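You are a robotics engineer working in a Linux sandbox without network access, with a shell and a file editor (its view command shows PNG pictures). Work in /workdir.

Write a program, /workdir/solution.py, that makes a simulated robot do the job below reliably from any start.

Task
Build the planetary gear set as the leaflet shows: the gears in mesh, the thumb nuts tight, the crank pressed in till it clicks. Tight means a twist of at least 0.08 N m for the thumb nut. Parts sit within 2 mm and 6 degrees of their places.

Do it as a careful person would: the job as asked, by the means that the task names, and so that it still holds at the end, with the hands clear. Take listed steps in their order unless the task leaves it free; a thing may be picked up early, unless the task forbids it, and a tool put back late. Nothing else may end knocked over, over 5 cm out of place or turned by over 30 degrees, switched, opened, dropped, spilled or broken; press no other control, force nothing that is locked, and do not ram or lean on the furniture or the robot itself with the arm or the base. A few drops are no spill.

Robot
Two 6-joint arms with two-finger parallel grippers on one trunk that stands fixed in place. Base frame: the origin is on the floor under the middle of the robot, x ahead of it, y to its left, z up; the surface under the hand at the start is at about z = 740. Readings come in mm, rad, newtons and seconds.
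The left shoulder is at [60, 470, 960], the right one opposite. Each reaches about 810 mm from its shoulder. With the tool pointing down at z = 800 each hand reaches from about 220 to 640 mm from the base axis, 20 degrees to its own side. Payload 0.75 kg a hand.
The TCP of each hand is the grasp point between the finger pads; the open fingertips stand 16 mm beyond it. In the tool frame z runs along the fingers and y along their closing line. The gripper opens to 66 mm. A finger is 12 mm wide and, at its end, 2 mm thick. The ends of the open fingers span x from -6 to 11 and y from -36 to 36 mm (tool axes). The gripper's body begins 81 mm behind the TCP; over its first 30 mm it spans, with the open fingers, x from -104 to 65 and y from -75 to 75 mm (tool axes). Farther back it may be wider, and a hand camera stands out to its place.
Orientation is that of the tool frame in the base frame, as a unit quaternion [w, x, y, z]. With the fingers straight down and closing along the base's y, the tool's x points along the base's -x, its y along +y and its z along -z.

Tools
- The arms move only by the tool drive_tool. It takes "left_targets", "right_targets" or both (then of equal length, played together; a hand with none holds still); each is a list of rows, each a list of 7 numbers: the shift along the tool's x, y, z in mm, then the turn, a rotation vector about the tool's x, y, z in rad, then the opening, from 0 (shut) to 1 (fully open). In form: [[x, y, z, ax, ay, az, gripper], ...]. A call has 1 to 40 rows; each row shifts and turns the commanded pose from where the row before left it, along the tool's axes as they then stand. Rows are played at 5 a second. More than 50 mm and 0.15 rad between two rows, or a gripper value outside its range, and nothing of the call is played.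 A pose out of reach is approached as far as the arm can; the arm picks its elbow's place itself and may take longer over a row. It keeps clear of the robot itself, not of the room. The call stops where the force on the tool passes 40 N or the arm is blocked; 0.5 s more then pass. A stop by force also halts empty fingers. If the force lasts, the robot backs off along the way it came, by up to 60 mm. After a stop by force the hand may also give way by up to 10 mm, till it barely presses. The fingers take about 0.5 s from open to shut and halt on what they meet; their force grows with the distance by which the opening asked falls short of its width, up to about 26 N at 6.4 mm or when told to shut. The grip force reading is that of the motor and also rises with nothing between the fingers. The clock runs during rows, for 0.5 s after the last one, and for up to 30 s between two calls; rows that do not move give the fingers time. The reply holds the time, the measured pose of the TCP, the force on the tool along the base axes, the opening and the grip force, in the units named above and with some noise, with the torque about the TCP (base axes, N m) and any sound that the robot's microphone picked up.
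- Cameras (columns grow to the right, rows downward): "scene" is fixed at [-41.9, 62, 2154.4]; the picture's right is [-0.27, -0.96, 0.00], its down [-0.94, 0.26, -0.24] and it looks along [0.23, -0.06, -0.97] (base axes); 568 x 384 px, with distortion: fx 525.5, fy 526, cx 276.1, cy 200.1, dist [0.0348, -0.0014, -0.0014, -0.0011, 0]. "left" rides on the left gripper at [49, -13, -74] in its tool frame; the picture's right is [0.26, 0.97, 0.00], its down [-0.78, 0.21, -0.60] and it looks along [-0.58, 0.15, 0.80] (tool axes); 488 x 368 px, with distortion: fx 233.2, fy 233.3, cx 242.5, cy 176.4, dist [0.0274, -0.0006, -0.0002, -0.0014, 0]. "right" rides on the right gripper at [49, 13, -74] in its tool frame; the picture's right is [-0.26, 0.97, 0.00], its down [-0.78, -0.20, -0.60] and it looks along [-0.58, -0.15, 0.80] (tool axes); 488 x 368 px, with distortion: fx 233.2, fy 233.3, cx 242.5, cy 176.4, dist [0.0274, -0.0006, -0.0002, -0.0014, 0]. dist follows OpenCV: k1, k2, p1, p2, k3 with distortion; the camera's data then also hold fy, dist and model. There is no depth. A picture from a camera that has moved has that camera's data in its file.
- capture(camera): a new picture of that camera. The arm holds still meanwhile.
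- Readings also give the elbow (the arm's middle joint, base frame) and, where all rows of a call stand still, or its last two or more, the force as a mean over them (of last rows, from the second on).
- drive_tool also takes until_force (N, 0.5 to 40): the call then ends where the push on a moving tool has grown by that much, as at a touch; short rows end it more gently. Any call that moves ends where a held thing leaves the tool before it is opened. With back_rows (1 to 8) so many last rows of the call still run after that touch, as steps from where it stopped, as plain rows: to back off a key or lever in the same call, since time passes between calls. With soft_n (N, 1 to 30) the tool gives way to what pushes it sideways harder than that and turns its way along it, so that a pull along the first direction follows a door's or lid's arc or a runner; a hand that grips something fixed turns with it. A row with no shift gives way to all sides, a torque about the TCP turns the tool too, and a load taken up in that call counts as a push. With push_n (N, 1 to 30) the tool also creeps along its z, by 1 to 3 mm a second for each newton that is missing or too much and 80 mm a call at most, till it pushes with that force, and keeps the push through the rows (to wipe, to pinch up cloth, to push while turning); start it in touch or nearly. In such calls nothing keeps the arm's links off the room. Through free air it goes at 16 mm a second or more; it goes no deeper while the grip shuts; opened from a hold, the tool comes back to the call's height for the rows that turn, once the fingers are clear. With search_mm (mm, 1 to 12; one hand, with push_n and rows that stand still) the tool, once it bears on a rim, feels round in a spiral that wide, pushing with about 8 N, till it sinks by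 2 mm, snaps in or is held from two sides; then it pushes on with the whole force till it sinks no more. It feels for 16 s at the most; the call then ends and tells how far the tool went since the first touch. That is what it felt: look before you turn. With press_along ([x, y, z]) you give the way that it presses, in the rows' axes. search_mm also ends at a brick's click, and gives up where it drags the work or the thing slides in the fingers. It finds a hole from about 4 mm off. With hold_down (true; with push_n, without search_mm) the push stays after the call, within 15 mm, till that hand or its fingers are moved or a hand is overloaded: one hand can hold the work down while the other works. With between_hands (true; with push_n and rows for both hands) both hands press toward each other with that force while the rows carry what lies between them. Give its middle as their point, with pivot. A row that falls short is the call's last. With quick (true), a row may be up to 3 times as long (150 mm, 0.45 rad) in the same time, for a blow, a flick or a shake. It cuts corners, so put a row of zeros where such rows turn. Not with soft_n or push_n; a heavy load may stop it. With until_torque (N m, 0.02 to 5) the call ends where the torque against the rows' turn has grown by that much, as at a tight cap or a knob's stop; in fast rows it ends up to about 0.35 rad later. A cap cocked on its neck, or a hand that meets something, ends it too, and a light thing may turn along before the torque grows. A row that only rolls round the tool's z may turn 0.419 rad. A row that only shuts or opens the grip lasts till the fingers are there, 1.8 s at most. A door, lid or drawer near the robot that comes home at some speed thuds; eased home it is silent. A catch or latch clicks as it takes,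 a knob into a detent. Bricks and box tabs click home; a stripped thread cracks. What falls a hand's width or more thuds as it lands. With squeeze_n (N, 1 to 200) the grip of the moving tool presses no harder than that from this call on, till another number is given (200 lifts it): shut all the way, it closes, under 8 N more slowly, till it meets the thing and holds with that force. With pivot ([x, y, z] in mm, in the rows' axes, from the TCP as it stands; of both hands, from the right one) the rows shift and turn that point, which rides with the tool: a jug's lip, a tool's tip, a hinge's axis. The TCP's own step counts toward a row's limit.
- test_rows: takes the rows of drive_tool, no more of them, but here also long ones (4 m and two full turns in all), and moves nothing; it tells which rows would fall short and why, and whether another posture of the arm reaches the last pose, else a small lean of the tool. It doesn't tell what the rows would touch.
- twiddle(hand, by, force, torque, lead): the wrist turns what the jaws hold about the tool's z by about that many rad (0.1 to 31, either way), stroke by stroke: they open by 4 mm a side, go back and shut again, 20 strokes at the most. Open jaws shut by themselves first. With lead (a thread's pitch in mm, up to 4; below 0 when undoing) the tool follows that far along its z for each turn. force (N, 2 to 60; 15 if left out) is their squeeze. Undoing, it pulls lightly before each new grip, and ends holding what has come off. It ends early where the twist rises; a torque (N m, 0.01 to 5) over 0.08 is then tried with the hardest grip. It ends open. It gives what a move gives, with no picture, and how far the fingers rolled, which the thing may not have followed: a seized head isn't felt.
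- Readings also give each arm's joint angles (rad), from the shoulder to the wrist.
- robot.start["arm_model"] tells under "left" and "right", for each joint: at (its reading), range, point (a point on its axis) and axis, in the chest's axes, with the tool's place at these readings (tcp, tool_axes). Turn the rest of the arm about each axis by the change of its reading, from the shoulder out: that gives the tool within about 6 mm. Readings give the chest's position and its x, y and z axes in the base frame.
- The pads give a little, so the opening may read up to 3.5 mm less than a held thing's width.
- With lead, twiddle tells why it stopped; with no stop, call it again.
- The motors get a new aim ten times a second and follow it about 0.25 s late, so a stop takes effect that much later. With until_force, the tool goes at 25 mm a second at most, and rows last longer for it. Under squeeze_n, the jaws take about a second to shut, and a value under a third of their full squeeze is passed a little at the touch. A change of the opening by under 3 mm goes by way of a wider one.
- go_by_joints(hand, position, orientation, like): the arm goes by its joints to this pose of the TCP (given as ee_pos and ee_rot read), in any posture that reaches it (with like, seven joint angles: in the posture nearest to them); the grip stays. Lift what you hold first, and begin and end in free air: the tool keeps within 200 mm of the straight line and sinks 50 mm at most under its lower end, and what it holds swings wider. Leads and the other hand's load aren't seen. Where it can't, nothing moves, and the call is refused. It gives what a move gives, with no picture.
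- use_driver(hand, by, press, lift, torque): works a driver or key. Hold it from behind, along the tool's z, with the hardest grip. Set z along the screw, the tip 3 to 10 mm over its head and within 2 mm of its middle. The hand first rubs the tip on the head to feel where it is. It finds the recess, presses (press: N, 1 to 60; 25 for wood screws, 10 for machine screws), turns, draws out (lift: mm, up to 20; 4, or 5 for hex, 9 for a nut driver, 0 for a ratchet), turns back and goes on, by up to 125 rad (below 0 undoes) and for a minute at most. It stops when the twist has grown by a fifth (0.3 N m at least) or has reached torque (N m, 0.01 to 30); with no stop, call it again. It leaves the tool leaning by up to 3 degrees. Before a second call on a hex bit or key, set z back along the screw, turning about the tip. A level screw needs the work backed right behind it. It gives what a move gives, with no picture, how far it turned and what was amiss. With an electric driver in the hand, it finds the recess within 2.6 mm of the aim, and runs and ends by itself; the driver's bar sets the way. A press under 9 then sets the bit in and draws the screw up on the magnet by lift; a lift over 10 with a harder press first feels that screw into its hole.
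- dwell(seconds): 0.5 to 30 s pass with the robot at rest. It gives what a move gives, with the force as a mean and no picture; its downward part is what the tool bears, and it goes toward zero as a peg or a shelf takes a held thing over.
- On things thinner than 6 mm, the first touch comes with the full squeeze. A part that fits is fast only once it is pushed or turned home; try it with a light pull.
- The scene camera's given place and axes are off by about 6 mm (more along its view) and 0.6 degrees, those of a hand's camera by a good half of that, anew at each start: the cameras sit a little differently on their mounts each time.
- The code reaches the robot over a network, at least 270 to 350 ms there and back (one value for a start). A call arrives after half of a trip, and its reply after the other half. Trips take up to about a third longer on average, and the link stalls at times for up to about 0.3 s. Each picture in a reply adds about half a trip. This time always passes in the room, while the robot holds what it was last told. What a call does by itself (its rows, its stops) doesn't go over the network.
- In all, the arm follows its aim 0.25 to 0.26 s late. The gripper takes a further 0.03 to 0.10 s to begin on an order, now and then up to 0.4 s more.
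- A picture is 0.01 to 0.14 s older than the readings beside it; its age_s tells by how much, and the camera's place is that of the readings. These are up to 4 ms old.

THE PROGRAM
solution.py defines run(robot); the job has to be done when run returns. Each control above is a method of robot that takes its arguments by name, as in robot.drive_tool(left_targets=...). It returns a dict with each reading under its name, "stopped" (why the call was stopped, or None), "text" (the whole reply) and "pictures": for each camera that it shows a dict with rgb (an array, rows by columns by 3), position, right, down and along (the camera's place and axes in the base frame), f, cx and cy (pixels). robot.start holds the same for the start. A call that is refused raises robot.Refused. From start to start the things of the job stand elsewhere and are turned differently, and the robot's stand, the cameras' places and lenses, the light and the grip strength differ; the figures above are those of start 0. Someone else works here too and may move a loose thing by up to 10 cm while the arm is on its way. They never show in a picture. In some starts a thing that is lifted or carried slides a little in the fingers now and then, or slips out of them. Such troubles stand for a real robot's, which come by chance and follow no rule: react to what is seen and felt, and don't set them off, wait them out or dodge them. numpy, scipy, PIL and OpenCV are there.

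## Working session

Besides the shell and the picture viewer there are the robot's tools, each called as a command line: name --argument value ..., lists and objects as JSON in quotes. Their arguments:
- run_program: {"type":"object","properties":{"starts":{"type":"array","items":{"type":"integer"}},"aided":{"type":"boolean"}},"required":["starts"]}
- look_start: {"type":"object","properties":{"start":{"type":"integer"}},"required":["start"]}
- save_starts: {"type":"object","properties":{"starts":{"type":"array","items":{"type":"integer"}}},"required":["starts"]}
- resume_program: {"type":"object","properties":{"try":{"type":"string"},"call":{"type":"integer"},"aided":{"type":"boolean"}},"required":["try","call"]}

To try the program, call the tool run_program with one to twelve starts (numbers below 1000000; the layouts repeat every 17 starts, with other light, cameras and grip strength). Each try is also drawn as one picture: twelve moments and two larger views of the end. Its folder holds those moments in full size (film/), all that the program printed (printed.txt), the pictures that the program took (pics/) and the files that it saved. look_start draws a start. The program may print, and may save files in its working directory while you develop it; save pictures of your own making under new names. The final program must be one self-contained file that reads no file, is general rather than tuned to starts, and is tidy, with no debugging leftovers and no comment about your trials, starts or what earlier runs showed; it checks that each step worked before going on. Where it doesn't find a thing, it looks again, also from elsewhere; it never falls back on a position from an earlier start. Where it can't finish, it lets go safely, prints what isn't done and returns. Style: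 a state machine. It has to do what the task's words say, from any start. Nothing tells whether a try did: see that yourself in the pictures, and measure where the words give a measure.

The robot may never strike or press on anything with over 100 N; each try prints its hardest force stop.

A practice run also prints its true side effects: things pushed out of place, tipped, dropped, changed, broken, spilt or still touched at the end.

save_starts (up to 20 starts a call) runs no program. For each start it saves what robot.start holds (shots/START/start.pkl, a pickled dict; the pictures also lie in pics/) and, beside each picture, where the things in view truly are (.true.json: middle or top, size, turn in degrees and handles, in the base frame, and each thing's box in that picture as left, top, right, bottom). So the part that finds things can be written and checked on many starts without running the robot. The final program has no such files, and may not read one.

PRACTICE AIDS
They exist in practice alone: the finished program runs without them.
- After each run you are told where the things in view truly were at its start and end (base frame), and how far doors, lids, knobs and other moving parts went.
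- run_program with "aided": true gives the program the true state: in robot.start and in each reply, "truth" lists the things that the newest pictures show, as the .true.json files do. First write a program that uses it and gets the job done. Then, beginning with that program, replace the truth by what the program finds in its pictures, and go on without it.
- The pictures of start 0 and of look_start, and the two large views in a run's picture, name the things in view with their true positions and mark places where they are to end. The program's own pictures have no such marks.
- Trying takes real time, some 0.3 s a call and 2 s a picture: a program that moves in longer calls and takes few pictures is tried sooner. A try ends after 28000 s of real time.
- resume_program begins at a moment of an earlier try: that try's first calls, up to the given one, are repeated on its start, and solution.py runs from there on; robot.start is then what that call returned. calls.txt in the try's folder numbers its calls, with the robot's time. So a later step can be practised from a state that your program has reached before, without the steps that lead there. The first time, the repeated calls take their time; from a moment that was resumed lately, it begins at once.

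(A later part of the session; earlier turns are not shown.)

```bash
cd /workdir && ls -la . src dev && wc -l src/*.py dev/*.py
```

```text
.:
total 84
drwxr-xr-x  9 agent agent  4096 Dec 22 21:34 .
drwxr-xr-x 22 root  root   4096 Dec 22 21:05 ..
drwxr-xr-x  2 agent agent  4096 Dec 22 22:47 dev
drwxr-xr-x  2 agent agent  4096 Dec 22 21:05 pics
drwxr-xr-x 38 agent agent  4096 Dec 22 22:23 runs
drwxr-xr-x 19 agent agent  4096 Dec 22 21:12 shots
-rw-r--r--  1 agent agent 44767 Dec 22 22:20 solution.py
drwxr-xr-x  2 agent agent  4096 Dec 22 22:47 src
drwxr-xr-x  3 agent agent  4096 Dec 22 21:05 start0
drwxr-xr-x  2 agent agent  4096 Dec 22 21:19 v

dev:
total 120
drwxr-xr-x 2 agent agent 4096 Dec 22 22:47 .
drwxr-xr-x 9 agent agent 4096 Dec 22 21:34 ..
-rw-r--r-- 1 agent agent 3589 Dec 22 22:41 ba.py
-rw-r--r-- 1 agent agent 2021 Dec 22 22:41 ba_data.py
-rw-r--r-- 1 agent agent 2348 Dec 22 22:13 cal0.py
-rw-r--r-- 1 agent agent 1364 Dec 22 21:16 e1.py
-rw-r--r-- 1 agent agent 1059 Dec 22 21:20 e2.py
-rw-r--r-- 1 agent agent 1391 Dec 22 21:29 e3.py
-rw-r--r-- 1 agent agent 2962 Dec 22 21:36 e4.py
-rw-r--r-- 1 agent agent 4458 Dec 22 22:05 e5.py
-rw-r--r-- 1 agent agent 1784 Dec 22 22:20 e6.py
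-rw-r--r-- 1 agent agent 2456 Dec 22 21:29 explib.py
-rw-r--r-- 1 agent agent 1199 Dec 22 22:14 fing.py
-rw-r--r-- 1 agent agent 1542 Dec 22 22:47 harness.py
-rw-r--r-- 1 agent agent 2061 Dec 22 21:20 kin.py
-rw-r--r-- 1 agent agent 2645 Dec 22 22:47 lib.py
-rw-r--r-- 1 agent agent  899 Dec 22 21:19 mont.py
-rw-r--r-- 1 agent agent 1010 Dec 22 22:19 plot.py
-rw-r--r-- 1 agent agent  509 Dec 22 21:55 rec.py
-rw-r--r-- 1 agent agent 4443 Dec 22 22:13 shapefit.py
-rw-r--r-- 1 agent agent 3159 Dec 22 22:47 sim.py
-rw-r--r-- 1 agent agent  952 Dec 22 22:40 t_acc.py
-rw-r--r-- 1 agent agent  880 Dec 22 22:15 t_cal.py
-rw-r--r-- 1 agent agent 1083 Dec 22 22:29 t_find.py
-rw-r--r-- 1 agent agent  855 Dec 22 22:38 t_parts.py
-rw-r--r-- 1 agent agent 2109 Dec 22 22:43 t_survey.py
-rw-r--r-- 1 agent agent 5466 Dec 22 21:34 vis0.py

src:
total 104
drwxr-xr-x 2 agent agent  4096 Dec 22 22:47 .
drwxr-xr-x 9 agent agent  4096 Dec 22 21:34 ..
-rw-r--r-- 1 agent agent   302 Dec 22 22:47 00_head.py
-rw-r--r-- 1 agent agent  3320 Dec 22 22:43 10_geom.py
-rw-r--r-- 1 agent agent  7866 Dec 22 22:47 20_arm.py
-rw-r--r-- 1 agent agent  7376 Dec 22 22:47 30_shapes.py
-rw-r--r-- 1 agent agent  9184 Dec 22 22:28 40_vision.py
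-rw-r--r-- 1 agent agent  6304 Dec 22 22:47 50_parts.py
-rw-r--r-- 1 agent agent  5743 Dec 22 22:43 60_eye.py
-rw-r--r-- 1 agent agent  6399 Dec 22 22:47 70_bench.py
-rw-r--r-- 1 agent agent 11659 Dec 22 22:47 75_search.py
-rw-r--r-- 1 agent agent  3563 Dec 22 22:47 80_plan.py
-rw-r--r-- 1 agent agent 18928 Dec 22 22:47 90_job.py
    11 src/00_head.py
   104 src/10_geom.py
   174 src/20_arm.py
   165 src/30_shapes.py
   165 src/40_vision.py
   119 src/50_parts.py
   111 src/60_eye.py
   141 src/70_bench.py
   209 src/75_search.py
    69 src/80_plan.py
   390 src/90_job.py
    48 dev/ba.py
    26 dev/ba_data.py
    27 dev/cal0.py
    24 dev/e1.py
    23 dev/e2.py
    24 dev/e3.py
    46 dev/e4.py
    51 dev/e5.py
    29 dev/e6.py
    44 dev/explib.py
    21 dev/fing.py
    27 dev/harness.py
    39 dev/kin.py
    47 dev/lib.py
    16 dev/mont.py
    12 dev/plot.py
    12 dev/rec.py
    47 dev/shapefit.py
    41 dev/sim.py
    17 dev/t_acc.py
    14 dev/t_cal.py
    16 dev/t_find.py
    12 dev/t_parts.py
    32 dev/t_survey.py
    82 dev/vis0.py
  2435 total
```

```bash
cd /workdir && cat src/00_head.py src/10_geom.py src/20_arm.py
```

```text
import math
from collections import Counter, namedtuple
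from functools import cached_property
from itertools import combinations, product

import cv2
import numpy as np
from scipy.optimize import least_squares
from scipy.spatial import ConvexHull, cKDTree
from scipy.spatial.transform import Rotation

UPPER, FORE, HAND = np.hypot(300.0, 59.55), 300.0, 199.75
CROOK = np.arctan2(59.55, 300.0)
SHOULDER = {"left": np.array([60.0, 470.0, 960.0]), "right": np.array([60.0, -470.0, 960.0])}
UP = np.array([0.0, 0.0, 1.0])
DOWN = np.diag([-1.0, 1.0, -1.0])
DEG = np.pi / 180
TABLE = 740.0


# ---------------------------------------------------------------- geometry

def rot(vector):
    return cv2.Rodrigues(np.asarray(vector, float))[0]


def rot_log(R):
    return Rotation.from_matrix(R).as_rotvec()


def rot_x(a):
    c, s = math.cos(a), math.sin(a)
    return np.array([[1, 0, 0], [0, c, -s], [0, s, c]])


def rot_y(a):
    c, s = math.cos(a), math.sin(a)
    return np.array([[c, 0, s], [0, 1, 0], [-s, 0, c]])


def rot_z(a):
    c, s = math.cos(a), math.sin(a)
    return np.array([[c, -s, 0], [s, c, 0], [0, 0, 1]])


def wrap(a, period=2 * np.pi):
    return (a + period / 2) % period - period / 2


def norm(v):
    return np.linalg.norm(v, axis=-1)


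def unit(v):
    v = np.asarray(v, float)
    return v / (norm(v)[..., None] + 1e-12)


def heading(v):
    return math.atan2(v[1], v[0])


def polar(r, a, z=0.0):
    return np.stack(np.broadcast_arrays(r * np.cos(a), r * np.sin(a), z), -1)


def tool_axes(yaw, lean=0.0):
    """Fingers down and closing level, their tips leaning by `lean` toward `yaw`."""
    return rot_z(yaw) @ DOWN @ rot_y(-lean)


class Pose:
    def __init__(self, p=(0, 0, 0), R=None):
        self.p = np.array(p, float)
        self.R = np.eye(3) if R is None else R

    def __matmul__(self, other):
        return Pose(self.p + self.R @ other.p, self.R @ other.R)

    def __call__(self, points):
        return np.asarray(points, float) @ self.R.T + self.p

    def inv(self):
        return Pose(-self.R.T @ self.p, self.R.T)

    def moved(self, shift):
        return Pose(self.p + shift, self.R)

    def turned(self, R, about):
        return Pose(about + R @ (self.p - about), R @ self.R)

    def toward(self, other, share):
        return Pose(self.p + share * (other.p - self.p), self.R @ rot(share * rot_log(self.R.T @ other.R)))


def forward(q):
    """Tool pose, from the shoulder, for the angles of waist, shoulder, elbow, forearm, wrist and hand."""
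    pitch = q[1] + q[2] - np.pi / 2
    out = UPPER * math.sin(q[1] + CROOK) + FORE * math.cos(pitch)
    rise = UPPER * math.cos(q[1] + CROOK) - FORE * math.sin(pitch)
    R = rot_z(q[0]) @ rot_y(pitch) @ rot_x(q[3]) @ rot_y(q[4]) @ rot_x(q[5]) @ rot_y(np.pi / 2)
    return Pose(HAND * R[:, 2] + [out * math.cos(q[0]), out * math.sin(q[0]), rise], R)


def inverse(pose):
    """Joint angles (elbow up, wrist bent down) that come nearest to a tool pose from the shoulder."""
    d = pose.p - HAND * pose.R[:, 2]
    span = min(max(math.sqrt(d @ d), 10.0), UPPER + FORE - 1e-6)
    waist = heading(d)
    slope = math.atan2(d[2], math.hypot(d[0], d[1]))
    shoulder = np.pi / 2 - slope - math.acos((UPPER ** 2 + span ** 2 - FORE ** 2) / (2 * UPPER * span)) - CROOK
    pitch = math.acos((FORE ** 2 + span ** 2 - UPPER ** 2) / (2 * FORE * span)) - slope
    W = rot_y(-pitch) @ rot_z(-waist) @ pose.R @ rot_y(-np.pi / 2)
    return np.array([waist, shoulder, pitch + np.pi / 2 - shoulder, math.atan2(W[1, 0], -W[2, 0]),
                     math.acos(min(1.0, max(-1.0, W[0, 0]))), math.atan2(W[0, 1], W[0, 2])])


# ---------------------------------------------------------------- arm

SIGNS = {"left": np.array([-1, 1, 1, -1, 1, -1]), "right": np.ones(6)}
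STIFFNESS = np.array([43, 265, 227, 78, 37, 10.4]) * 1000  # N mm per rad
LOWEST = np.array([-2.0, -1.7, 0.2, -1.5, 0.35, -2.85])
HIGHEST = np.array([2.0, 1.2, 3.0, 1.5, 2.1, 2.85])
FULL_GAP = 66.0
REACH = 592.0
STILL = np.zeros(6)


class Interrupted(Exception):
    """A move ended before its last row."""


def from_quaternion(q):
    return Rotation.from_quat([q[1], q[2], q[3], q[0]]).as_matrix()


def to_quaternion(R):
    return np.roll(Rotation.from_matrix(R).as_quat(), 1).tolist()


def difference(a, b):
    """Shift and turn that lead from pose b to pose a."""
    return np.r_[a.p - b.p, rot_log(a.R @ b.R.T)]


def jacobian(q):
    here = forward(q)
    return np.array([difference(forward(q + step), here) for step in np.eye(6) * 1e-5]).T * 1e5


class Arm:
    """One arm, driven in true poses: it allows for joint offsets, sag and friction."""

    def __init__(self, robot, side):
        self.robot, self.side = robot, side
        self.nominal = self.shoulder = Pose(SHOULDER[side])
        self.offsets = np.zeros(6)
        self.trim = np.zeros((2, 6))
        self.way = STILL
        self.opening = FULL_GAP
        self.take(robot.start)
        self.guess_aim()

    def take(self, reply):
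        side = self.side
        q = np.array(reply[side + "_joint angles"])[[0, 1, 3, 4, 5, 6]] * SIGNS[side]
        told = Pose(reply[side + "_ee_pos"] - SHOULDER[side], from_quaternion(reply[side + "_ee_rot"]))
        weight = 0.0007 / np.array([0.07, 0.07, 0.07, 0.001, 0.001, 0.001])
        J = jacobian(q) * weight[:, None]
        self.reading = q + np.linalg.solve(J.T @ J + np.eye(6), J.T @ (difference(told, forward(q)) * weight))
        self.gap = reply[side + "_finger_gap"]
        self.reply = reply

    @property
    def q(self):
        return self.reading + self.offsets

    @property
    def pose(self):
        return self.forward(self.q)

    def forward(self, q):
        return self.shoulder @ forward(q)

    def inverse(self, pose):
        return inverse(self.shoulder.inv() @ pose)

    def wrist(self, pose):
        return pose.p - HAND * pose.R[:, 2] - self.shoulder.p

    def strain(self, pose):
        """How awkward a tool pose is; infinite where it cannot be taken."""
        span = norm(self.wrist(pose))
        if span > REACH:
            return np.inf
        q = self.inverse(pose)
        if (q < LOWEST).any() or (q > HIGHEST).any():
            return np.inf
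        return max(0, span - 570) / 20 + 0.15 * q[5] ** 2 + 0.5 * q[3] ** 2 + 2 * max(0, 0.7 - q[4])

    def within_reach(self, pose):
        wrist = self.wrist(pose)
        spare = math.sqrt(REACH ** 2 - wrist[2] ** 2) - norm(wrist[:2])
        return pose.moved(polar(min(spare, 0), heading(wrist)))

    def lead(self, q, way):
        """How far the aim has to be ahead of joints that move the given way (0: at rest)."""
        out = UPPER * math.sin(q[1] + CROOK) + FORE * math.sin(q[1] + q[2])
        sag = np.array([0, 0.0465 * out, 6.5, 0, 0, 0]) / 1000
        friction = np.array([4.5, 0.0285 * out, 9.3, 3.6, 2.7, 3.3]) / 1000
        return way * friction - sag + (1 + way) / 2 * self.trim[0] + (1 - way) / 2 * self.trim[1]

    def guess_aim(self):
        self.aim, self.aim_known = self.nominal @ forward(self.reading + self.lead(self.q, STILL)), False

    def synchronise(self):
        """Makes the robot's commanded pose known again. The hand must be in free air."""
        self.guess_aim()
        self.take(self.robot.go_by_joints(hand=self.side, position=self.aim.p.tolist(),
                                          orientation=to_quaternion(self.aim.R)))
        self.aim_known = True

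    def play(self, steps, **options):
        """Plays steps of (true joint angles, way of each joint, gap)."""
        rows = []
        for q, way, gap in steps:
            goal = self.nominal @ forward(q - self.offsets + self.lead(q, way))
            change = difference(goal, self.aim)
            for left in range(int(max(norm(change[:3]) / 49, norm(change[3:]) / 0.148)) + 1, 0, -1):
                step = self.aim.inv() @ self.aim.toward(goal, 1 / left)
                shift, turn = step.p.round(1), (rot_log(step.R) / DEG).round(2) * DEG
                rows.append([*shift.tolist(), *turn.tolist(), float(np.clip(gap / FULL_GAP, 0, 1))])
                self.aim = self.aim @ Pose(shift, rot(turn))
            self.way, self.opening = way, gap
        for first in range(0, len(rows), 40):
            self.take(self.robot.drive_tool(**{self.side + "_targets": rows[first:first + 40]}, **options))
            if self.reply["stopped"] or "out of reach" in self.reply["text"]:
                self.guess_aim()
                raise Interrupted(self.reply["stopped"] or "out of reach")

    def follow(self, path, gap=None, gentle=False, learn=True, keep=0):
        """Goes along joint angles, one set a row, and eases into the last. The gap changes after `keep` rows."""
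        gap = self.opening if gap is None else gap
        path = np.array([self.q, *path])
        last = path[-1] - path[-2]
        if np.abs(last).max() > 0.006:
            path = np.vstack([path[:-1], path[-1] - 0.35 * last, path[-1] - 0.08 * last, path[-1]])
        if gentle and np.abs(path[1] - path[0]).max() > 0.012:
            path = np.vstack([path[0], path[0] + [[0.15], [0.5]] * (path[1] - path[0]), path[1:]])
        steps = []
        for k in range(1, len(path)):
            moving = np.ptp(path[max(0, k - 5):k + 2], axis=0) > 0.0005
            steps.append((path[k], np.sign(path[k] - path[k - 1]) * moving, gap if k > keep else self.opening))
        self.play([(path[0], 0.8 * steps[0][1], steps[0][2])] * gentle + steps)
        if learn and self.aim_known:
            miss = np.clip(path[-1] - self.q, -0.006, 0.006)
            self.trim += 0.15 * miss * [self.way > 0, self.way < 0]

    def line(self, start, goal, speed):
        change = difference(goal, start)
        count = int(max(norm(change[:3]) / (speed / 5), norm(change[3:]) / 0.13)) + 1
        return [self.inverse(start.toward(goal, (k + 1) / count)) for k in range(count)]

    def move(self, goal, speed=100, gap=None, learn=True):
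        """Goes to a pose on a straight line, at `speed` mm a second."""
        self.follow(self.line(self.pose, goal, speed), gap, True, learn)

    def settle(self, goal, point, within=0.4, tries=8):
        """Nudges the arm till a point that rides with the tool is where it would be in the goal pose."""
        wanted = self.inverse(goal)
        for attempt in range(tries):
            miss, off = goal(point) - self.pose(point), wanted - self.q
            if norm(miss[:2]) < within * (1 + attempt / 10) and abs(miss[2]) < 1.0 and np.abs(off).max() < 0.012:
                return
            way = np.sign(off) * (np.abs(off) > 0.008) * [0, 0, 0, 1, 1, 1]
            q = np.where(way, wanted, np.r_[self.q[:3], wanted[3:] - np.clip(off[3:], -0.004, 0.004)])
            miss, outward = goal(point) - self.forward(q)(point), polar(1, q[0])
            change = np.linalg.solve(jacobian(q)[:3, :3], miss)
            change[0] *= abs(miss @ np.cross(UP, outward)) > 0.6 * within
            change[1:] *= abs(miss @ outward) > 0.6 * within or abs(miss[2]) > 0.8
            self.play([(q + np.r_[change, 0, 0, 0], way + np.r_[np.sign(change), 0, 0, 0], self.opening)])

    def bend(self, force):
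        """How far the joints' aim has to be set off for the tool to exert a force."""
        return jacobian(self.q)[:3].T @ force / STIFFNESS

    def grip(self, gap, **options):
        """Lets the joints go slack, then moves the fingers."""
        self.play([(self.q, STILL, self.opening), (self.q, STILL, gap), (self.q, STILL, gap)], **options)
```

```bash
cd /workdir && cat src/30_shapes.py src/40_vision.py src/50_parts.py
```

```text
# ---------------------------------------------------------------- solids

BRIGHT, DARK, COLOURED = 1, -1, 0


def circle(r, centre=(0, 0)):
    return polar(r, np.linspace(0, 2 * np.pi, int(np.clip(r * 6, 24, 150)), endpoint=False))[:, :2] + centre[:2]


def toothed(count, *flank):
    """Outline with `count` teeth; the flank lists (radius, half width) from root to tip."""
    tooth = [(r, -half / r) for r, half in flank] + [(r, half / r) for r, half in flank[::-1]]
    return np.array([polar(r, a + 2 * np.pi * k / count)[:2] for k in range(count) for r, a in tooth])


def hull(*loops):
    points = np.vstack(loops)
    return points[ConvexHull(points).vertices]


def rim(loop, z, tone):
    """Rows of point, tangent, outward direction, tone and weight along a level loop."""
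    rows = []
    for a, b in zip(loop, np.roll(loop, -1, 0)):
        length = norm(b - a)
        count = int(length / 1.5) if length > 3.5 else 1
        t = (b - a) / length
        rows += [[*(a + (b - a) * (k + 0.5) / count), z, *t, 0, t[1], -t[0], 0, tone, min(1, length)]
                 for k in range(count)]
    return np.array(rows)


def straight(a, b, outward, tone):
    a, b = np.array(a, float), np.array(b, float)
    return np.array([[*p, *unit(b - a), *outward, tone, 1] for p in np.linspace(a, b, int(norm(b - a)))[1:-1]])


class Slab:
    """A flat outline, with holes, drawn out from z0 to z1. Without a tone its edges are not looked for."""

    def __init__(self, z0, z1, outline, *holes, tone=COLOURED):
        self.z0, self.z1, self.tone = z0, z1, tone
        self.loops = [outline] + [hole[::-1] for hole in holes]
        self.centre = (outline.min(0) + outline.max(0)) / 2
        self.radius = norm(outline - self.centre).max()
        self.cell = max(0.1, self.radius / 350)
        self.half = int((self.radius + 12) / self.cell)
        mask = np.zeros((2 * self.half + 1,) * 2, np.uint8)
        cv2.fillPoly(mask, [np.round(((loop - self.centre) / self.cell + self.half) * 16).astype(np.int32)
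                            for loop in self.loops], 1, shift=4)
        self.field = self.cell * (cv2.distanceTransform(1 - mask, cv2.DIST_L2, 5)
                                  - cv2.distanceTransform(mask, cv2.DIST_L2, 5) + mask)

    def flat_distance(self, xy):
        cells = np.round((xy - self.centre) / self.cell)
        within = np.clip(cells, -self.half, self.half)
        index = within.astype(int) + self.half
        return self.field[index[..., 1], index[..., 0]] + self.cell * norm(cells - within)

    def distance(self, points):
        across = self.flat_distance(points[..., :2])
        along = np.maximum(self.z0 - points[..., 2], points[..., 2] - self.z1)
        return np.where((across > 0) & (along > 0), np.hypot(across, along), np.maximum(across, along))

    def hides(self, points, eye):
        ray = eye - points + 1e-6
        ta, tb = (self.z0 + 0.1 - points[:, 2]) / ray[:, 2], (self.z1 - 0.1 - points[:, 2]) / ray[:, 2]
        start = points[:, :2] - self.centre
        square = (ray[:, :2] ** 2).sum(1)
        nearest = -(start * ray[:, :2]).sum(1) / square
        chord = np.sqrt(np.maximum(nearest ** 2 - ((start ** 2).sum(1) - self.radius ** 2) / square, 0))
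        t0 = np.maximum(np.maximum(np.minimum(ta, tb), nearest - chord), 0)
        t1 = np.minimum(np.minimum(np.maximum(ta, tb), nearest + chord), 1)
        hidden = t1 > t0
        if hidden.any():
            t = np.linspace(t0[hidden], t1[hidden], 14)[..., None]
            hidden[hidden] = self.flat_distance(points[hidden, :2] + t * ray[hidden, :2]).min(0) < -0.2
        return hidden


class Shape:
    """A thing made of slabs, with the edges that show in pictures."""

    def __init__(self, *slabs, marks=(), creases=0.5):
        self.slabs, self.creases = slabs, creases
        self.marks = np.vstack([np.zeros((0, 11)), *marks])
        rims, facing, skin = [self.marks[:0]], [], [self.marks[:, :3]]
        for slab in slabs:
            outline = rim(slab.loops[0], 0, 0)[::3, :3]
            skin += [outline + z * UP for z in np.linspace(slab.z0, slab.z1, int((slab.z1 - slab.z0) / 5) + 2)]
            for loop in slab.loops if slab.tone is not None else ():
                for z, sign in (slab.z0, -1), (slab.z1, 1):
                    rows = rim(loop, z, slab.tone)
                    beside = [rows[:, :3] + 0.3 * (a * rows[:, 6:9] + b * sign * UP) for a, b in ((1, -1), (1, 1), (-1, 1))]
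                    rims.append(rows[(self.distance(np.array(beside)) > 0).all(0)])
                    facing += [sign] * len(rims[-1])
        self.rims, self.facing, self.skin = np.vstack(rims), np.array(facing), np.vstack(skin)
        self.height = self.skin[:, 2].max()
        self.radius = norm(self.skin[:, :2]).max()
        self.middle = (self.skin.min(0) + self.skin.max(0)) / 2
        self.size = norm(self.skin - self.middle).max()

    def distance(self, points):
        return np.min([slab.distance(points) for slab in self.slabs], 0)

    def hides(self, points, eye):
        ray = unit(points - eye)
        near = norm(np.cross(ray, self.middle - eye)) < self.size
        if near.any():
            near[near] = np.any([slab.hides(points[near], eye) for slab in self.slabs], 0)
        return near

    def edges(self, eye):
        """Rows as in rim(), for the edges that face an eye."""
        rims = self.rims.copy()
        wall_shows = ((eye - rims[:, :3]) * rims[:, 6:9]).sum(1) > 0
        face_shows = (eye[2] - rims[:, 2]) * self.facing > 0
        rims[:, 8] = self.facing
        rims[wall_shows & face_shows, 9:] *= [0, self.creases]
        rows = [self.marks, rims[(wall_shows | face_shows) & (rims[:, 10] > 0)]]
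        for slab in self.slabs:
            if slab.tone is None or slab.z1 - slab.z0 < 3:
                continue
            heights = np.linspace(slab.z0 + 0.7, slab.z1 - 0.7, int((slab.z1 - slab.z0) / 2) + 1)
            for loop in slab.loops:
                after = unit(np.roll(loop, -1, 0) - loop)[:, ::-1] * [1, -1]
                before = np.roll(after, 1, 0)
                sight = eye[:2] - loop
                grazed = (sight * after).sum(1) * (sight * before).sum(1) < 0
                grazed &= before[:, 0] * after[:, 1] > before[:, 1] * after[:, 0]
                rows += [[[*loop[k], z, *UP, *(after[k] + before[k]), 0, slab.tone, 1] for z in heights]
                         for k in np.flatnonzero(grazed)]
        return np.vstack(rows)


class Body:
    def __init__(self, shape, pose):
        self.shape, self.pose = shape, pose

    @property
    def middle(self):
        return self.pose(self.shape.middle)

    def distance(self, points):
        return self.shape.distance(self.pose.inv()(points))

    def hides(self, points, eye):
        local = self.pose.inv()
        return self.shape.hides(local(points), local(eye))

    def edges(self, eye):
        rows = self.shape.edges(self.pose.inv()(eye))
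        return np.c_[self.pose(rows[:, :3]), rows[:, 3:6] @ self.pose.R.T, rows[:, 6:9] @ self.pose.R.T, rows[:, 9:]]


class Assembly:
    """A shape with bodies on it whose edges count as its own."""

    def __init__(self, shape, bodies):
        self.members, self.middle, self.hides = [shape, *bodies], shape.middle, shape.hides

    def edges(self, eye):
        return np.vstack([member.edges(eye) for member in self.members])


# ---------------------------------------------------------------- seeing

# One finger by sections: z, x from and to, y from and to (y counts from the half gap).
FINGER = np.array([[15.6, -1.9, 7.9, 0, 2], [-14, -13.5, 13.9, 2.9, 15.2], [-30, -20.5, 17.5, 4.5, 21],
                   [-45, -29, 26, 6, 25], [-78, -27, 27, 5, 26]])
FINGER_FACES = np.unique(ConvexHull([(x, y, s[0]) for s in FINGER[:4] for x in s[1:3] for y in s[3:]])
                         .equations.round(4), axis=0)


def camera_pose(picture):
    axes = np.array([picture["right"], picture["down"], picture["along"]], float).T
    return Pose(picture["position"], Rotation.from_matrix(axes).as_matrix())


class View:
    """A picture with the true pose of its camera and, for a hand camera, of the tool."""

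    def __init__(self, picture, camera, tool=None, gap=0.0):
        self.picture, self.camera, self.tool, self.gap = picture, camera, tool, gap
        self.image = picture["rgb"].astype(np.float32)
        self.focal = np.array([picture["f"], picture.get("fy", picture["f"])])
        self.centre = np.array([picture["cx"], picture["cy"]])
        self.lens = np.array(picture.get("dist", np.zeros(5)), float)

    def project(self, points):
        local = (np.asarray(points, float) - self.camera.p) @ self.camera.R
        x, y = np.moveaxis(np.clip(local[..., :2] / np.maximum(local[..., 2:], 1), -3, 3), -1, 0)
        k1, k2, p1, p2, k3 = self.lens
        r = x * x + y * y
        gain = 1 + r * (k1 + r * (k2 + r * k3))
        return np.stack([x * gain + 2 * p1 * x * y + p2 * (r + 2 * x * x),
                         y * gain + p1 * (r + 2 * y * y) + 2 * p2 * x * y], -1) * self.focal + self.centre

    def ray(self, pixel):
        flat = ((np.array(pixel, float) - self.centre) / self.focal).reshape(-1, 1, 2)
        flat = cv2.undistortPoints(flat, np.eye(3), self.lens).reshape(np.shape(pixel))
        return flat @ self.camera.R[:, :2].T + self.camera.R[:, 2]

    def on_level(self, pixel, z):
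        ray = self.ray(pixel)
        return self.camera.p + ray * (z - self.camera.p[2]) / np.minimum(ray[..., 2:], -1e-3)

    def sample(self, pixels, image=None):
        found = cv2.remap(self.image if image is None else image, pixels.reshape(len(pixels), -1, 2).astype(np.float32),
                          None, cv2.INTER_CUBIC, borderMode=cv2.BORDER_REPLICATE)
        return found.reshape(pixels.shape[:-1] + found.shape[2:])

    def sees(self, points, bodies=()):
        pixels = self.project(points)
        seen = ((pixels > 2) & (pixels < np.array(self.image.shape[1::-1]) - 3)).all(1)
        if self.tool is not None:
            local = self.tool.inv()
            for mirror in [1, 1, 1], [1, -1, 1]:
                start, end = ((local(p) * mirror - [0, self.gap / 2, 0]) @ FINGER_FACES[:, :3].T + FINGER_FACES[:, 3] - 0.7
                              for p in (points, self.camera.p))
                cross = start / (start - end + 1e-9)
                seen &= np.where(end < start, cross, 0).max(1, initial=0) > np.where(end < start, 1, cross).min(1, initial=1)
        for body in bodies:
            seen[seen] = ~body.hides(points[seen], self.camera.p)
        return seen

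    def outline(self, body, others):
        """The visible edge rows of a body, their pixels and their outward directions in the picture."""
        rows = body.edges(self.camera.p)
        rows = rows[self.sees(rows[:, :3], [body, *others])]
        pixels = self.project(rows[:, :3])
        across = unit(self.project(rows[:, :3] + 0.1 * rows[:, 3:6]) - pixels)[:, ::-1] * [1, -1]
        across[((self.project(rows[:, :3] + 0.1 * rows[:, 6:9]) - pixels) * across).sum(1) < 0] *= -1
        return rows, pixels, across

    def find_edges(self, pixels, across, tones, window):
        """How far the nearest strong edge lies from each pixel, and how sure that is."""
        steps = np.arange(-window - 1, window + 1.01, 0.5)
        along = across[:, ::-1] * [1, -1]
        colours = self.sample(pixels[:, None, None] + steps[:, None, None] * across[:, None, None]
                              + np.array([[-1], [0], [1]]) * along[:, None, None]).mean(2)
        fall = colours[:, :-2] - colours[:, 2:]
        fall = np.where(tones[:, None] == 0, norm(fall) / 1.73, np.maximum(fall.mean(2) * tones[:, None], 0))
        peaks = fall[:, 1:-1] * (fall[:, 1:-1] >= fall[:, 2:]) * (fall[:, 1:-1] > fall[:, :-2])
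        best = (peaks * np.exp(-0.5 * (steps[2:-2] / (0.7 * window)) ** 2)).argmax(1) + 1
        a, b, c = (fall[np.arange(len(fall)), best + k] for k in (-1, 0, 1))
        found = peaks.max(1) > 0
        offsets = steps[best + 1] + found * 0.25 * (a - c) / np.minimum(a - 2 * b + c, -1e-6)
        return offsets, found * np.clip((b - 2) / 8, 0, 1)

    @cached_property
    def colours(self):
        """Hue in degrees, saturation and value, with the table as white."""
        pixels = self.image[::4, ::4].reshape(-1, 3)
        white = np.median(pixels[pixels.min(1) >= 0.75 * np.percentile(pixels.min(1), 97)], 0)
        return cv2.cvtColor(cv2.GaussianBlur(self.image, (0, 0), 0.7) / np.maximum(white, 1), cv2.COLOR_RGB2HSV)

    def slopes(self, blur):
        """The picture's gradient, levelled off so that all clear edges count alike."""
        smooth = cv2.GaussianBlur(self.image, (0, 0), blur)
        slope = np.stack([cv2.Sobel(smooth, -1, 1, 0), cv2.Sobel(smooth, -1, 0, 1)], -1) / 8
        slope = np.take_along_axis(slope, norm(slope).argmax(2)[..., None, None], 2)[:, :, 0]
        return slope / (norm(slope)[..., None] + 4 / blur)


def firmness(shift, turn, axes=np.eye(3)):
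    """Information matrix for a pose known within `shift` mm and `turn` degrees along the given axes."""
    spread = np.r_[np.broadcast_to(shift, 3), np.broadcast_to(turn, 3) * DEG]
    frame = np.kron(np.eye(2), axes)
    return frame @ np.diag(spread ** -2.0) @ frame.T


class Fit:
    """Draws a body onto its edges in a view. The prior holds it to `anchor`, turning about `pivot`."""

    def __init__(self, view, body, prior, others=(), windows=(5, 3, 2, 1.5), anchor=None, pivot=None):
        body = Body(body.shape, body.pose)
        pivot = Pose(body.shape.middle if pivot is None else pivot)
        anchor = (anchor or body.pose) @ pivot
        self.quality, self.support, self.information = 0.0, 0.0, np.zeros((6, 6))
        for window in windows:
            rows, pixels, across = view.outline(body, others)
            if len(rows) < 10:
                self.quality = 0.0
                break
            offsets, weights = view.find_edges(pixels, across, rows[:, 9], window)
            weights = weights * rows[:, 10]
            here = body.pose @ pivot
            pull = np.stack([((view.project(rows[:, :3] + step) - pixels) * across).sum(1) * 100
                             for step in np.eye(3) / 100], 1)
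            J = np.c_[pull, np.cross(rows[:, :3] - here.p, pull)]
            trust = min(1, 40 / max(weights.sum(), 1)) / (0.13 * window) ** 2
            strain, step = prior @ difference(anchor, here), np.zeros(6)
            for _ in range(6):
                weighted = J.T * (trust * weights / (1 + ((offsets - J @ step) / (0.25 * window)) ** 2))
                self.information = weighted @ J
                step = np.linalg.solve(self.information + prior, weighted @ offsets + strain)
            body.pose = body.pose.turned(rot(step[3:]), here.p).moved(step[:3])
            self.support = weights[np.abs(offsets - J @ step) < 0.7].sum()
            self.quality = self.support / rows[:, 10].sum()
        self.pose = body.pose


def search(view, shape, poses, span, others=(), level=True, keep=3):
    """The best few of the poses, each shifted by up to `span` mm to where its outline matches the picture."""
    scale = view.focal[0] / norm(poses[0](shape.middle) - view.camera.p)
    stride = 2 if shape.size * scale > 30 else 1
    reach = int(min(span * scale, 60) / stride + 1) * stride
    slopes = np.pad(view.slopes(0.5 + 0.6 * stride), ((reach, reach), (reach, reach), (0, 0)))
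    found = []
    for pose in poses:
        rows, pixels, across = view.outline(Body(shape, pose), others)
        if len(rows) < 10:
            continue
        chosen = np.linspace(0, len(rows) - 1, min(len(rows), 150)).astype(int)
        score = 0
        for (x, y), normal, (tone, weight) in zip(pixels[chosen].round().astype(int),
                                                  across[chosen].astype(np.float32), rows[chosen, 9:]):
            match = slopes[y:y + 2 * reach + 1:stride, x:x + 2 * reach + 1:stride] @ normal
            score = score + weight * (-tone * match if tone else np.abs(match))
        middle = pose(shape.middle)
        pixel = view.project(middle) + stride * np.array(np.unravel_index(score.argmax(), score.shape))[::-1] - reach
        if level:
            there = view.on_level(pixel, middle[2])
        else:
            there = view.camera.p + unit(view.ray(pixel)) * norm(middle - view.camera.p)
        found.append((score.max() / (rows[chosen, 10].sum() + 5), pose.moved(there - middle)))
    return [pose for _, pose in sorted(found, key=lambda item: -item[0])[:keep]]


# ---------------------------------------------------------------- the gear set

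STUDS = polar(30, np.arange(3) * 120 * DEG)
PINS = polar(65.5, (60 + np.arange(3) * 120) * DEG)
CENTRE = np.zeros((1, 3))
STUD_TOP, PIN_TOP, PLATE_TOP = 70.7, 40.0, 17.0

BASE = Shape(
    Slab(0, PLATE_TOP, circle(81.85), tone=DARK),
    *[Slab(PLATE_TOP, STUD_TOP, circle(3.6, s), tone=None) for s in STUDS],
    *[Slab(59.3, 70, circle(4, s), tone=BRIGHT) for s in STUDS],
    *[Slab(PLATE_TOP, 39.5, circle(4, p), tone=None) for p in PINS],
    marks=[rim(circle(11.2), PLATE_TOP, DARK), *[rim(circle(6, s), 18.7, BRIGHT) for s in STUDS],
           *[rim(circle(3.8, p), 39.5, BRIGHT) for p in PINS]],
    creases=0)

TRAY_TOP, PEG_TOP = 6.0, 13.0
TRAY_PEGS = np.array([[-48.5, y, PEG_TOP] for y in (-67.5, -22.5, 22.5, 67.5)])
TRAY = Shape(
    Slab(0, TRAY_TOP, np.array([[-71.5, -89], [71.5, -89], [71.5, 89], [-71.5, 89]]), tone=DARK),
    *[Slab(TRAY_TOP, PEG_TOP, circle(3, peg), tone=None) for peg in TRAY_PEGS],
    *[Slab(TRAY_TOP, 11, circle(2, (0.5, y)), tone=None) for y in TRAY_PEGS[1:, 1]],
    Slab(TRAY_TOP, 18, circle(11, (0.5, -67.5)), tone=None),
    Slab(TRAY_TOP, 29, circle(11, (53, 40.5)), tone=None),
    Slab(TRAY_TOP, 52, circle(4, (53, -1.5)), tone=None),
    marks=[rim(circle(4.3, (0.5, -67.5)), 18, DARK), rim(circle(5.2, (53, 40.5)), 29, DARK)],
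    creases=0)


def hue_test(hue, width):
    return lambda h, s, v: (np.abs(wrap(h - hue, 360)) < width) & (s > 0.33) & (s * v > 0.05)


class Kind:
    """A sort of part. Its frame has z up, as assembled, and the origin under its axis.

    colour: test on hue, saturation and value, taken relative to the table
    period: the turn about z, in degrees, after which it looks the same (0: round)
    rests:  the directions in which gravity points when it lies still; the first `usual` ones are tried first
    grips:  (point that the fingertips pinch along x, width there)
    """

    def __init__(self, name, shape, colour, period, rests, grips, coloured=True, usual=1):
        self.name, self.shape, self.colour, self.coloured = name, shape, colour, coloured
        self.period, self.grips, self.usual = period * DEG, grips, usual
        self.rests = [Rotation.align_vectors([-UP], [unit(down)])[0].as_matrix() for down in rests]

    def lying(self, spot, R):
        """Its pose when it lies turned by R with its middle over a spot."""
        middle = R @ self.shape.middle
        return Pose(spot - [middle[0], middle[1], (self.shape.skin @ R[2]).min()], R)

    def poses(self, spot, unusual=False):
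        """The ways in which it may lie at a spot."""
        for R in self.rests if unusual else self.rests[:self.usual]:
            period = self.period if abs(R[2, 2]) > 0.99 else 2 * np.pi
            for yaw in np.linspace(0, period, max(4, round(period / (15 * DEG))) if period else 1, endpoint=False):
                yield self.lying(spot, rot_z(yaw) @ R)


UPRIGHT, INVERTED, ON_SIDE = (0, 0, -1), (0, 0, 1), (0, 1, 0)

BEARING = Kind(
    "ball bearing",
    Shape(Slab(0, 6.5, circle(11), circle(4), tone=None), creases=0,
          marks=[rim(circle(11), 6.5, COLOURED), rim(circle(9.17), 7, DARK), rim(circle(5.92), 7, BRIGHT)]),
    lambda h, s, v: s < 0.4, 0, [UPRIGHT, ON_SIDE], [((0, 0, 5.6), 22)], coloured=False)
RING = Kind(
    "ring gear",
    Shape(Slab(0, 13.8, circle(56.3), circle(50.8)), Slab(1.2, 12, circle(53), toothed(48, (50.8, 2), (47, 0.75)))),
    hue_test(224, 20), 7.5, [UPRIGHT], [((51.4, 0, 6), 9.3)])
ROLLER = Kind(
    "guide roller",
    Shape(Slab(0, 11.9, circle(9), circle(4.3)), Slab(11.9, 20.9, circle(13.55), circle(4.3))),
    hue_test(123, 35), 0, [UPRIGHT, ON_SIDE, INVERTED, (0, 1, -0.38)], [((0, 0, 17.3), 27)])
PLANET = Kind(
    "planet gear",
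    Shape(Slab(0, 1.55, circle(15), circle(11), tone=None),
          Slab(1.55, 11.6, toothed(18, (15.55, 1.02), (17.6, 1.4), (19.62, 0.48)), circle(11)),
          Slab(7.75, 23.1, circle(14), circle(7.14))),
    hue_test(50, 14), 20, [UPRIGHT, ON_SIDE, INVERTED, (0, 1, 0.48)], [((0, 0, 19), 28)])
SUN = Kind(
    "sun gear",
    Shape(Slab(0, 6, circle(3.9)), Slab(7.85, 17.5, toothed(12, (9.4, 1.07), (11.6, 1.33), (13.54, 0.41))),
          Slab(6, 35, circle(9)), Slab(35, 46.8, circle(9), circle(5.13))),
    hue_test(1, 13), 30, [UPRIGHT, (0, 1, 0.15), INVERTED], [((0, 0, 38), 18), ((0, 0, 43), 18)])
SLEEVE = Kind(
    "spacer sleeve", Shape(Slab(0, 25.3, circle(6.5), circle(4.17)), marks=[rim(circle(4.17), 25.3, DARK)]),
    lambda h, s, v: (s < 0.25) & (v > 0.55), 0, [UPRIGHT, ON_SIDE], [((0, 0, 22), 13)], coloured=False)
SPIDER = Kind(
    "spider plate",
    Shape(Slab(0, 8.9, circle(18), circle(9.5)),
          *[Slab(0, 8.9, hull(circle(9, (30, 0)), [(12, 9), (12, -9)]) @ rot_z(-heading(s))[:2, :2], circle(4.4, s))
            for s in STUDS]),
    hue_test(25, 11), 120, [UPRIGHT], [((10.5, 0, 6), 57)])
NUT = Kind(
    "thumb nut",
    Shape(Slab(0, 2.2, circle(8), tone=None), Slab(2.2, 14, toothed(12, (11.27, 2.6), (11.94, 1)), tone=DARK),
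          marks=[rim(circle(5.78), 14, BRIGHT)], creases=0),
    lambda h, s, v: (v < 0.75) & (s < 0.33) | hue_test(38, 15)(h, s, v), 30, [UPRIGHT, ON_SIDE], [((0, 0, 7), 23.8)],
    coloured=False)
CRANK = Kind(
    "crank",
    Shape(Slab(0, 1.4, circle(3.3)), Slab(1.4, 12, circle(4.7)), Slab(12, 32, circle(7.8)),
          Slab(32, 42, hull(circle(10.9), circle(8, (42, 0)))),
          Slab(42, 60, circle(7, (42, 0))), Slab(60, 61.9, circle(5, (42, 0)))),
    hue_test(274, 25), 360, [(0.09, 1, 0), (0.09, -1, 0), (-0.38, 0, 0.92), (0.56, 0, -0.83)],
    [((42, 0, 53), 14), ((0, 0, 22), 15.6)], usual=4)

KINDS = [RING, PLANET, ROLLER, SUN, SPIDER, CRANK, NUT, BEARING, SLEEVE]

# The leaflet's steps. `entry` and `seat` are the heights at which a part first meets its place and at which it is home.
Step = namedtuple("Step", "kind site entry seat")
STEPS = [Step(kind, site, entry, seat) for kind, sites, entry, seat in [
    (BEARING, STUDS, STUD_TOP, 19), (BEARING, CENTRE, PLATE_TOP, 12), (RING, CENTRE, 21, 19), (ROLLER, PINS, PIN_TOP, 19),
    (PLANET, STUDS, 31, 19), (SUN, CENTRE, 24, 12.5), (SLEEVE, STUDS, STUD_TOP, 26), (SPIDER, CENTRE, STUD_TOP, 51.7),
    (NUT, STUDS, STUD_TOP, 60.7), (CRANK, CENTRE, 59.3, 47.3)] for site in sites]
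```

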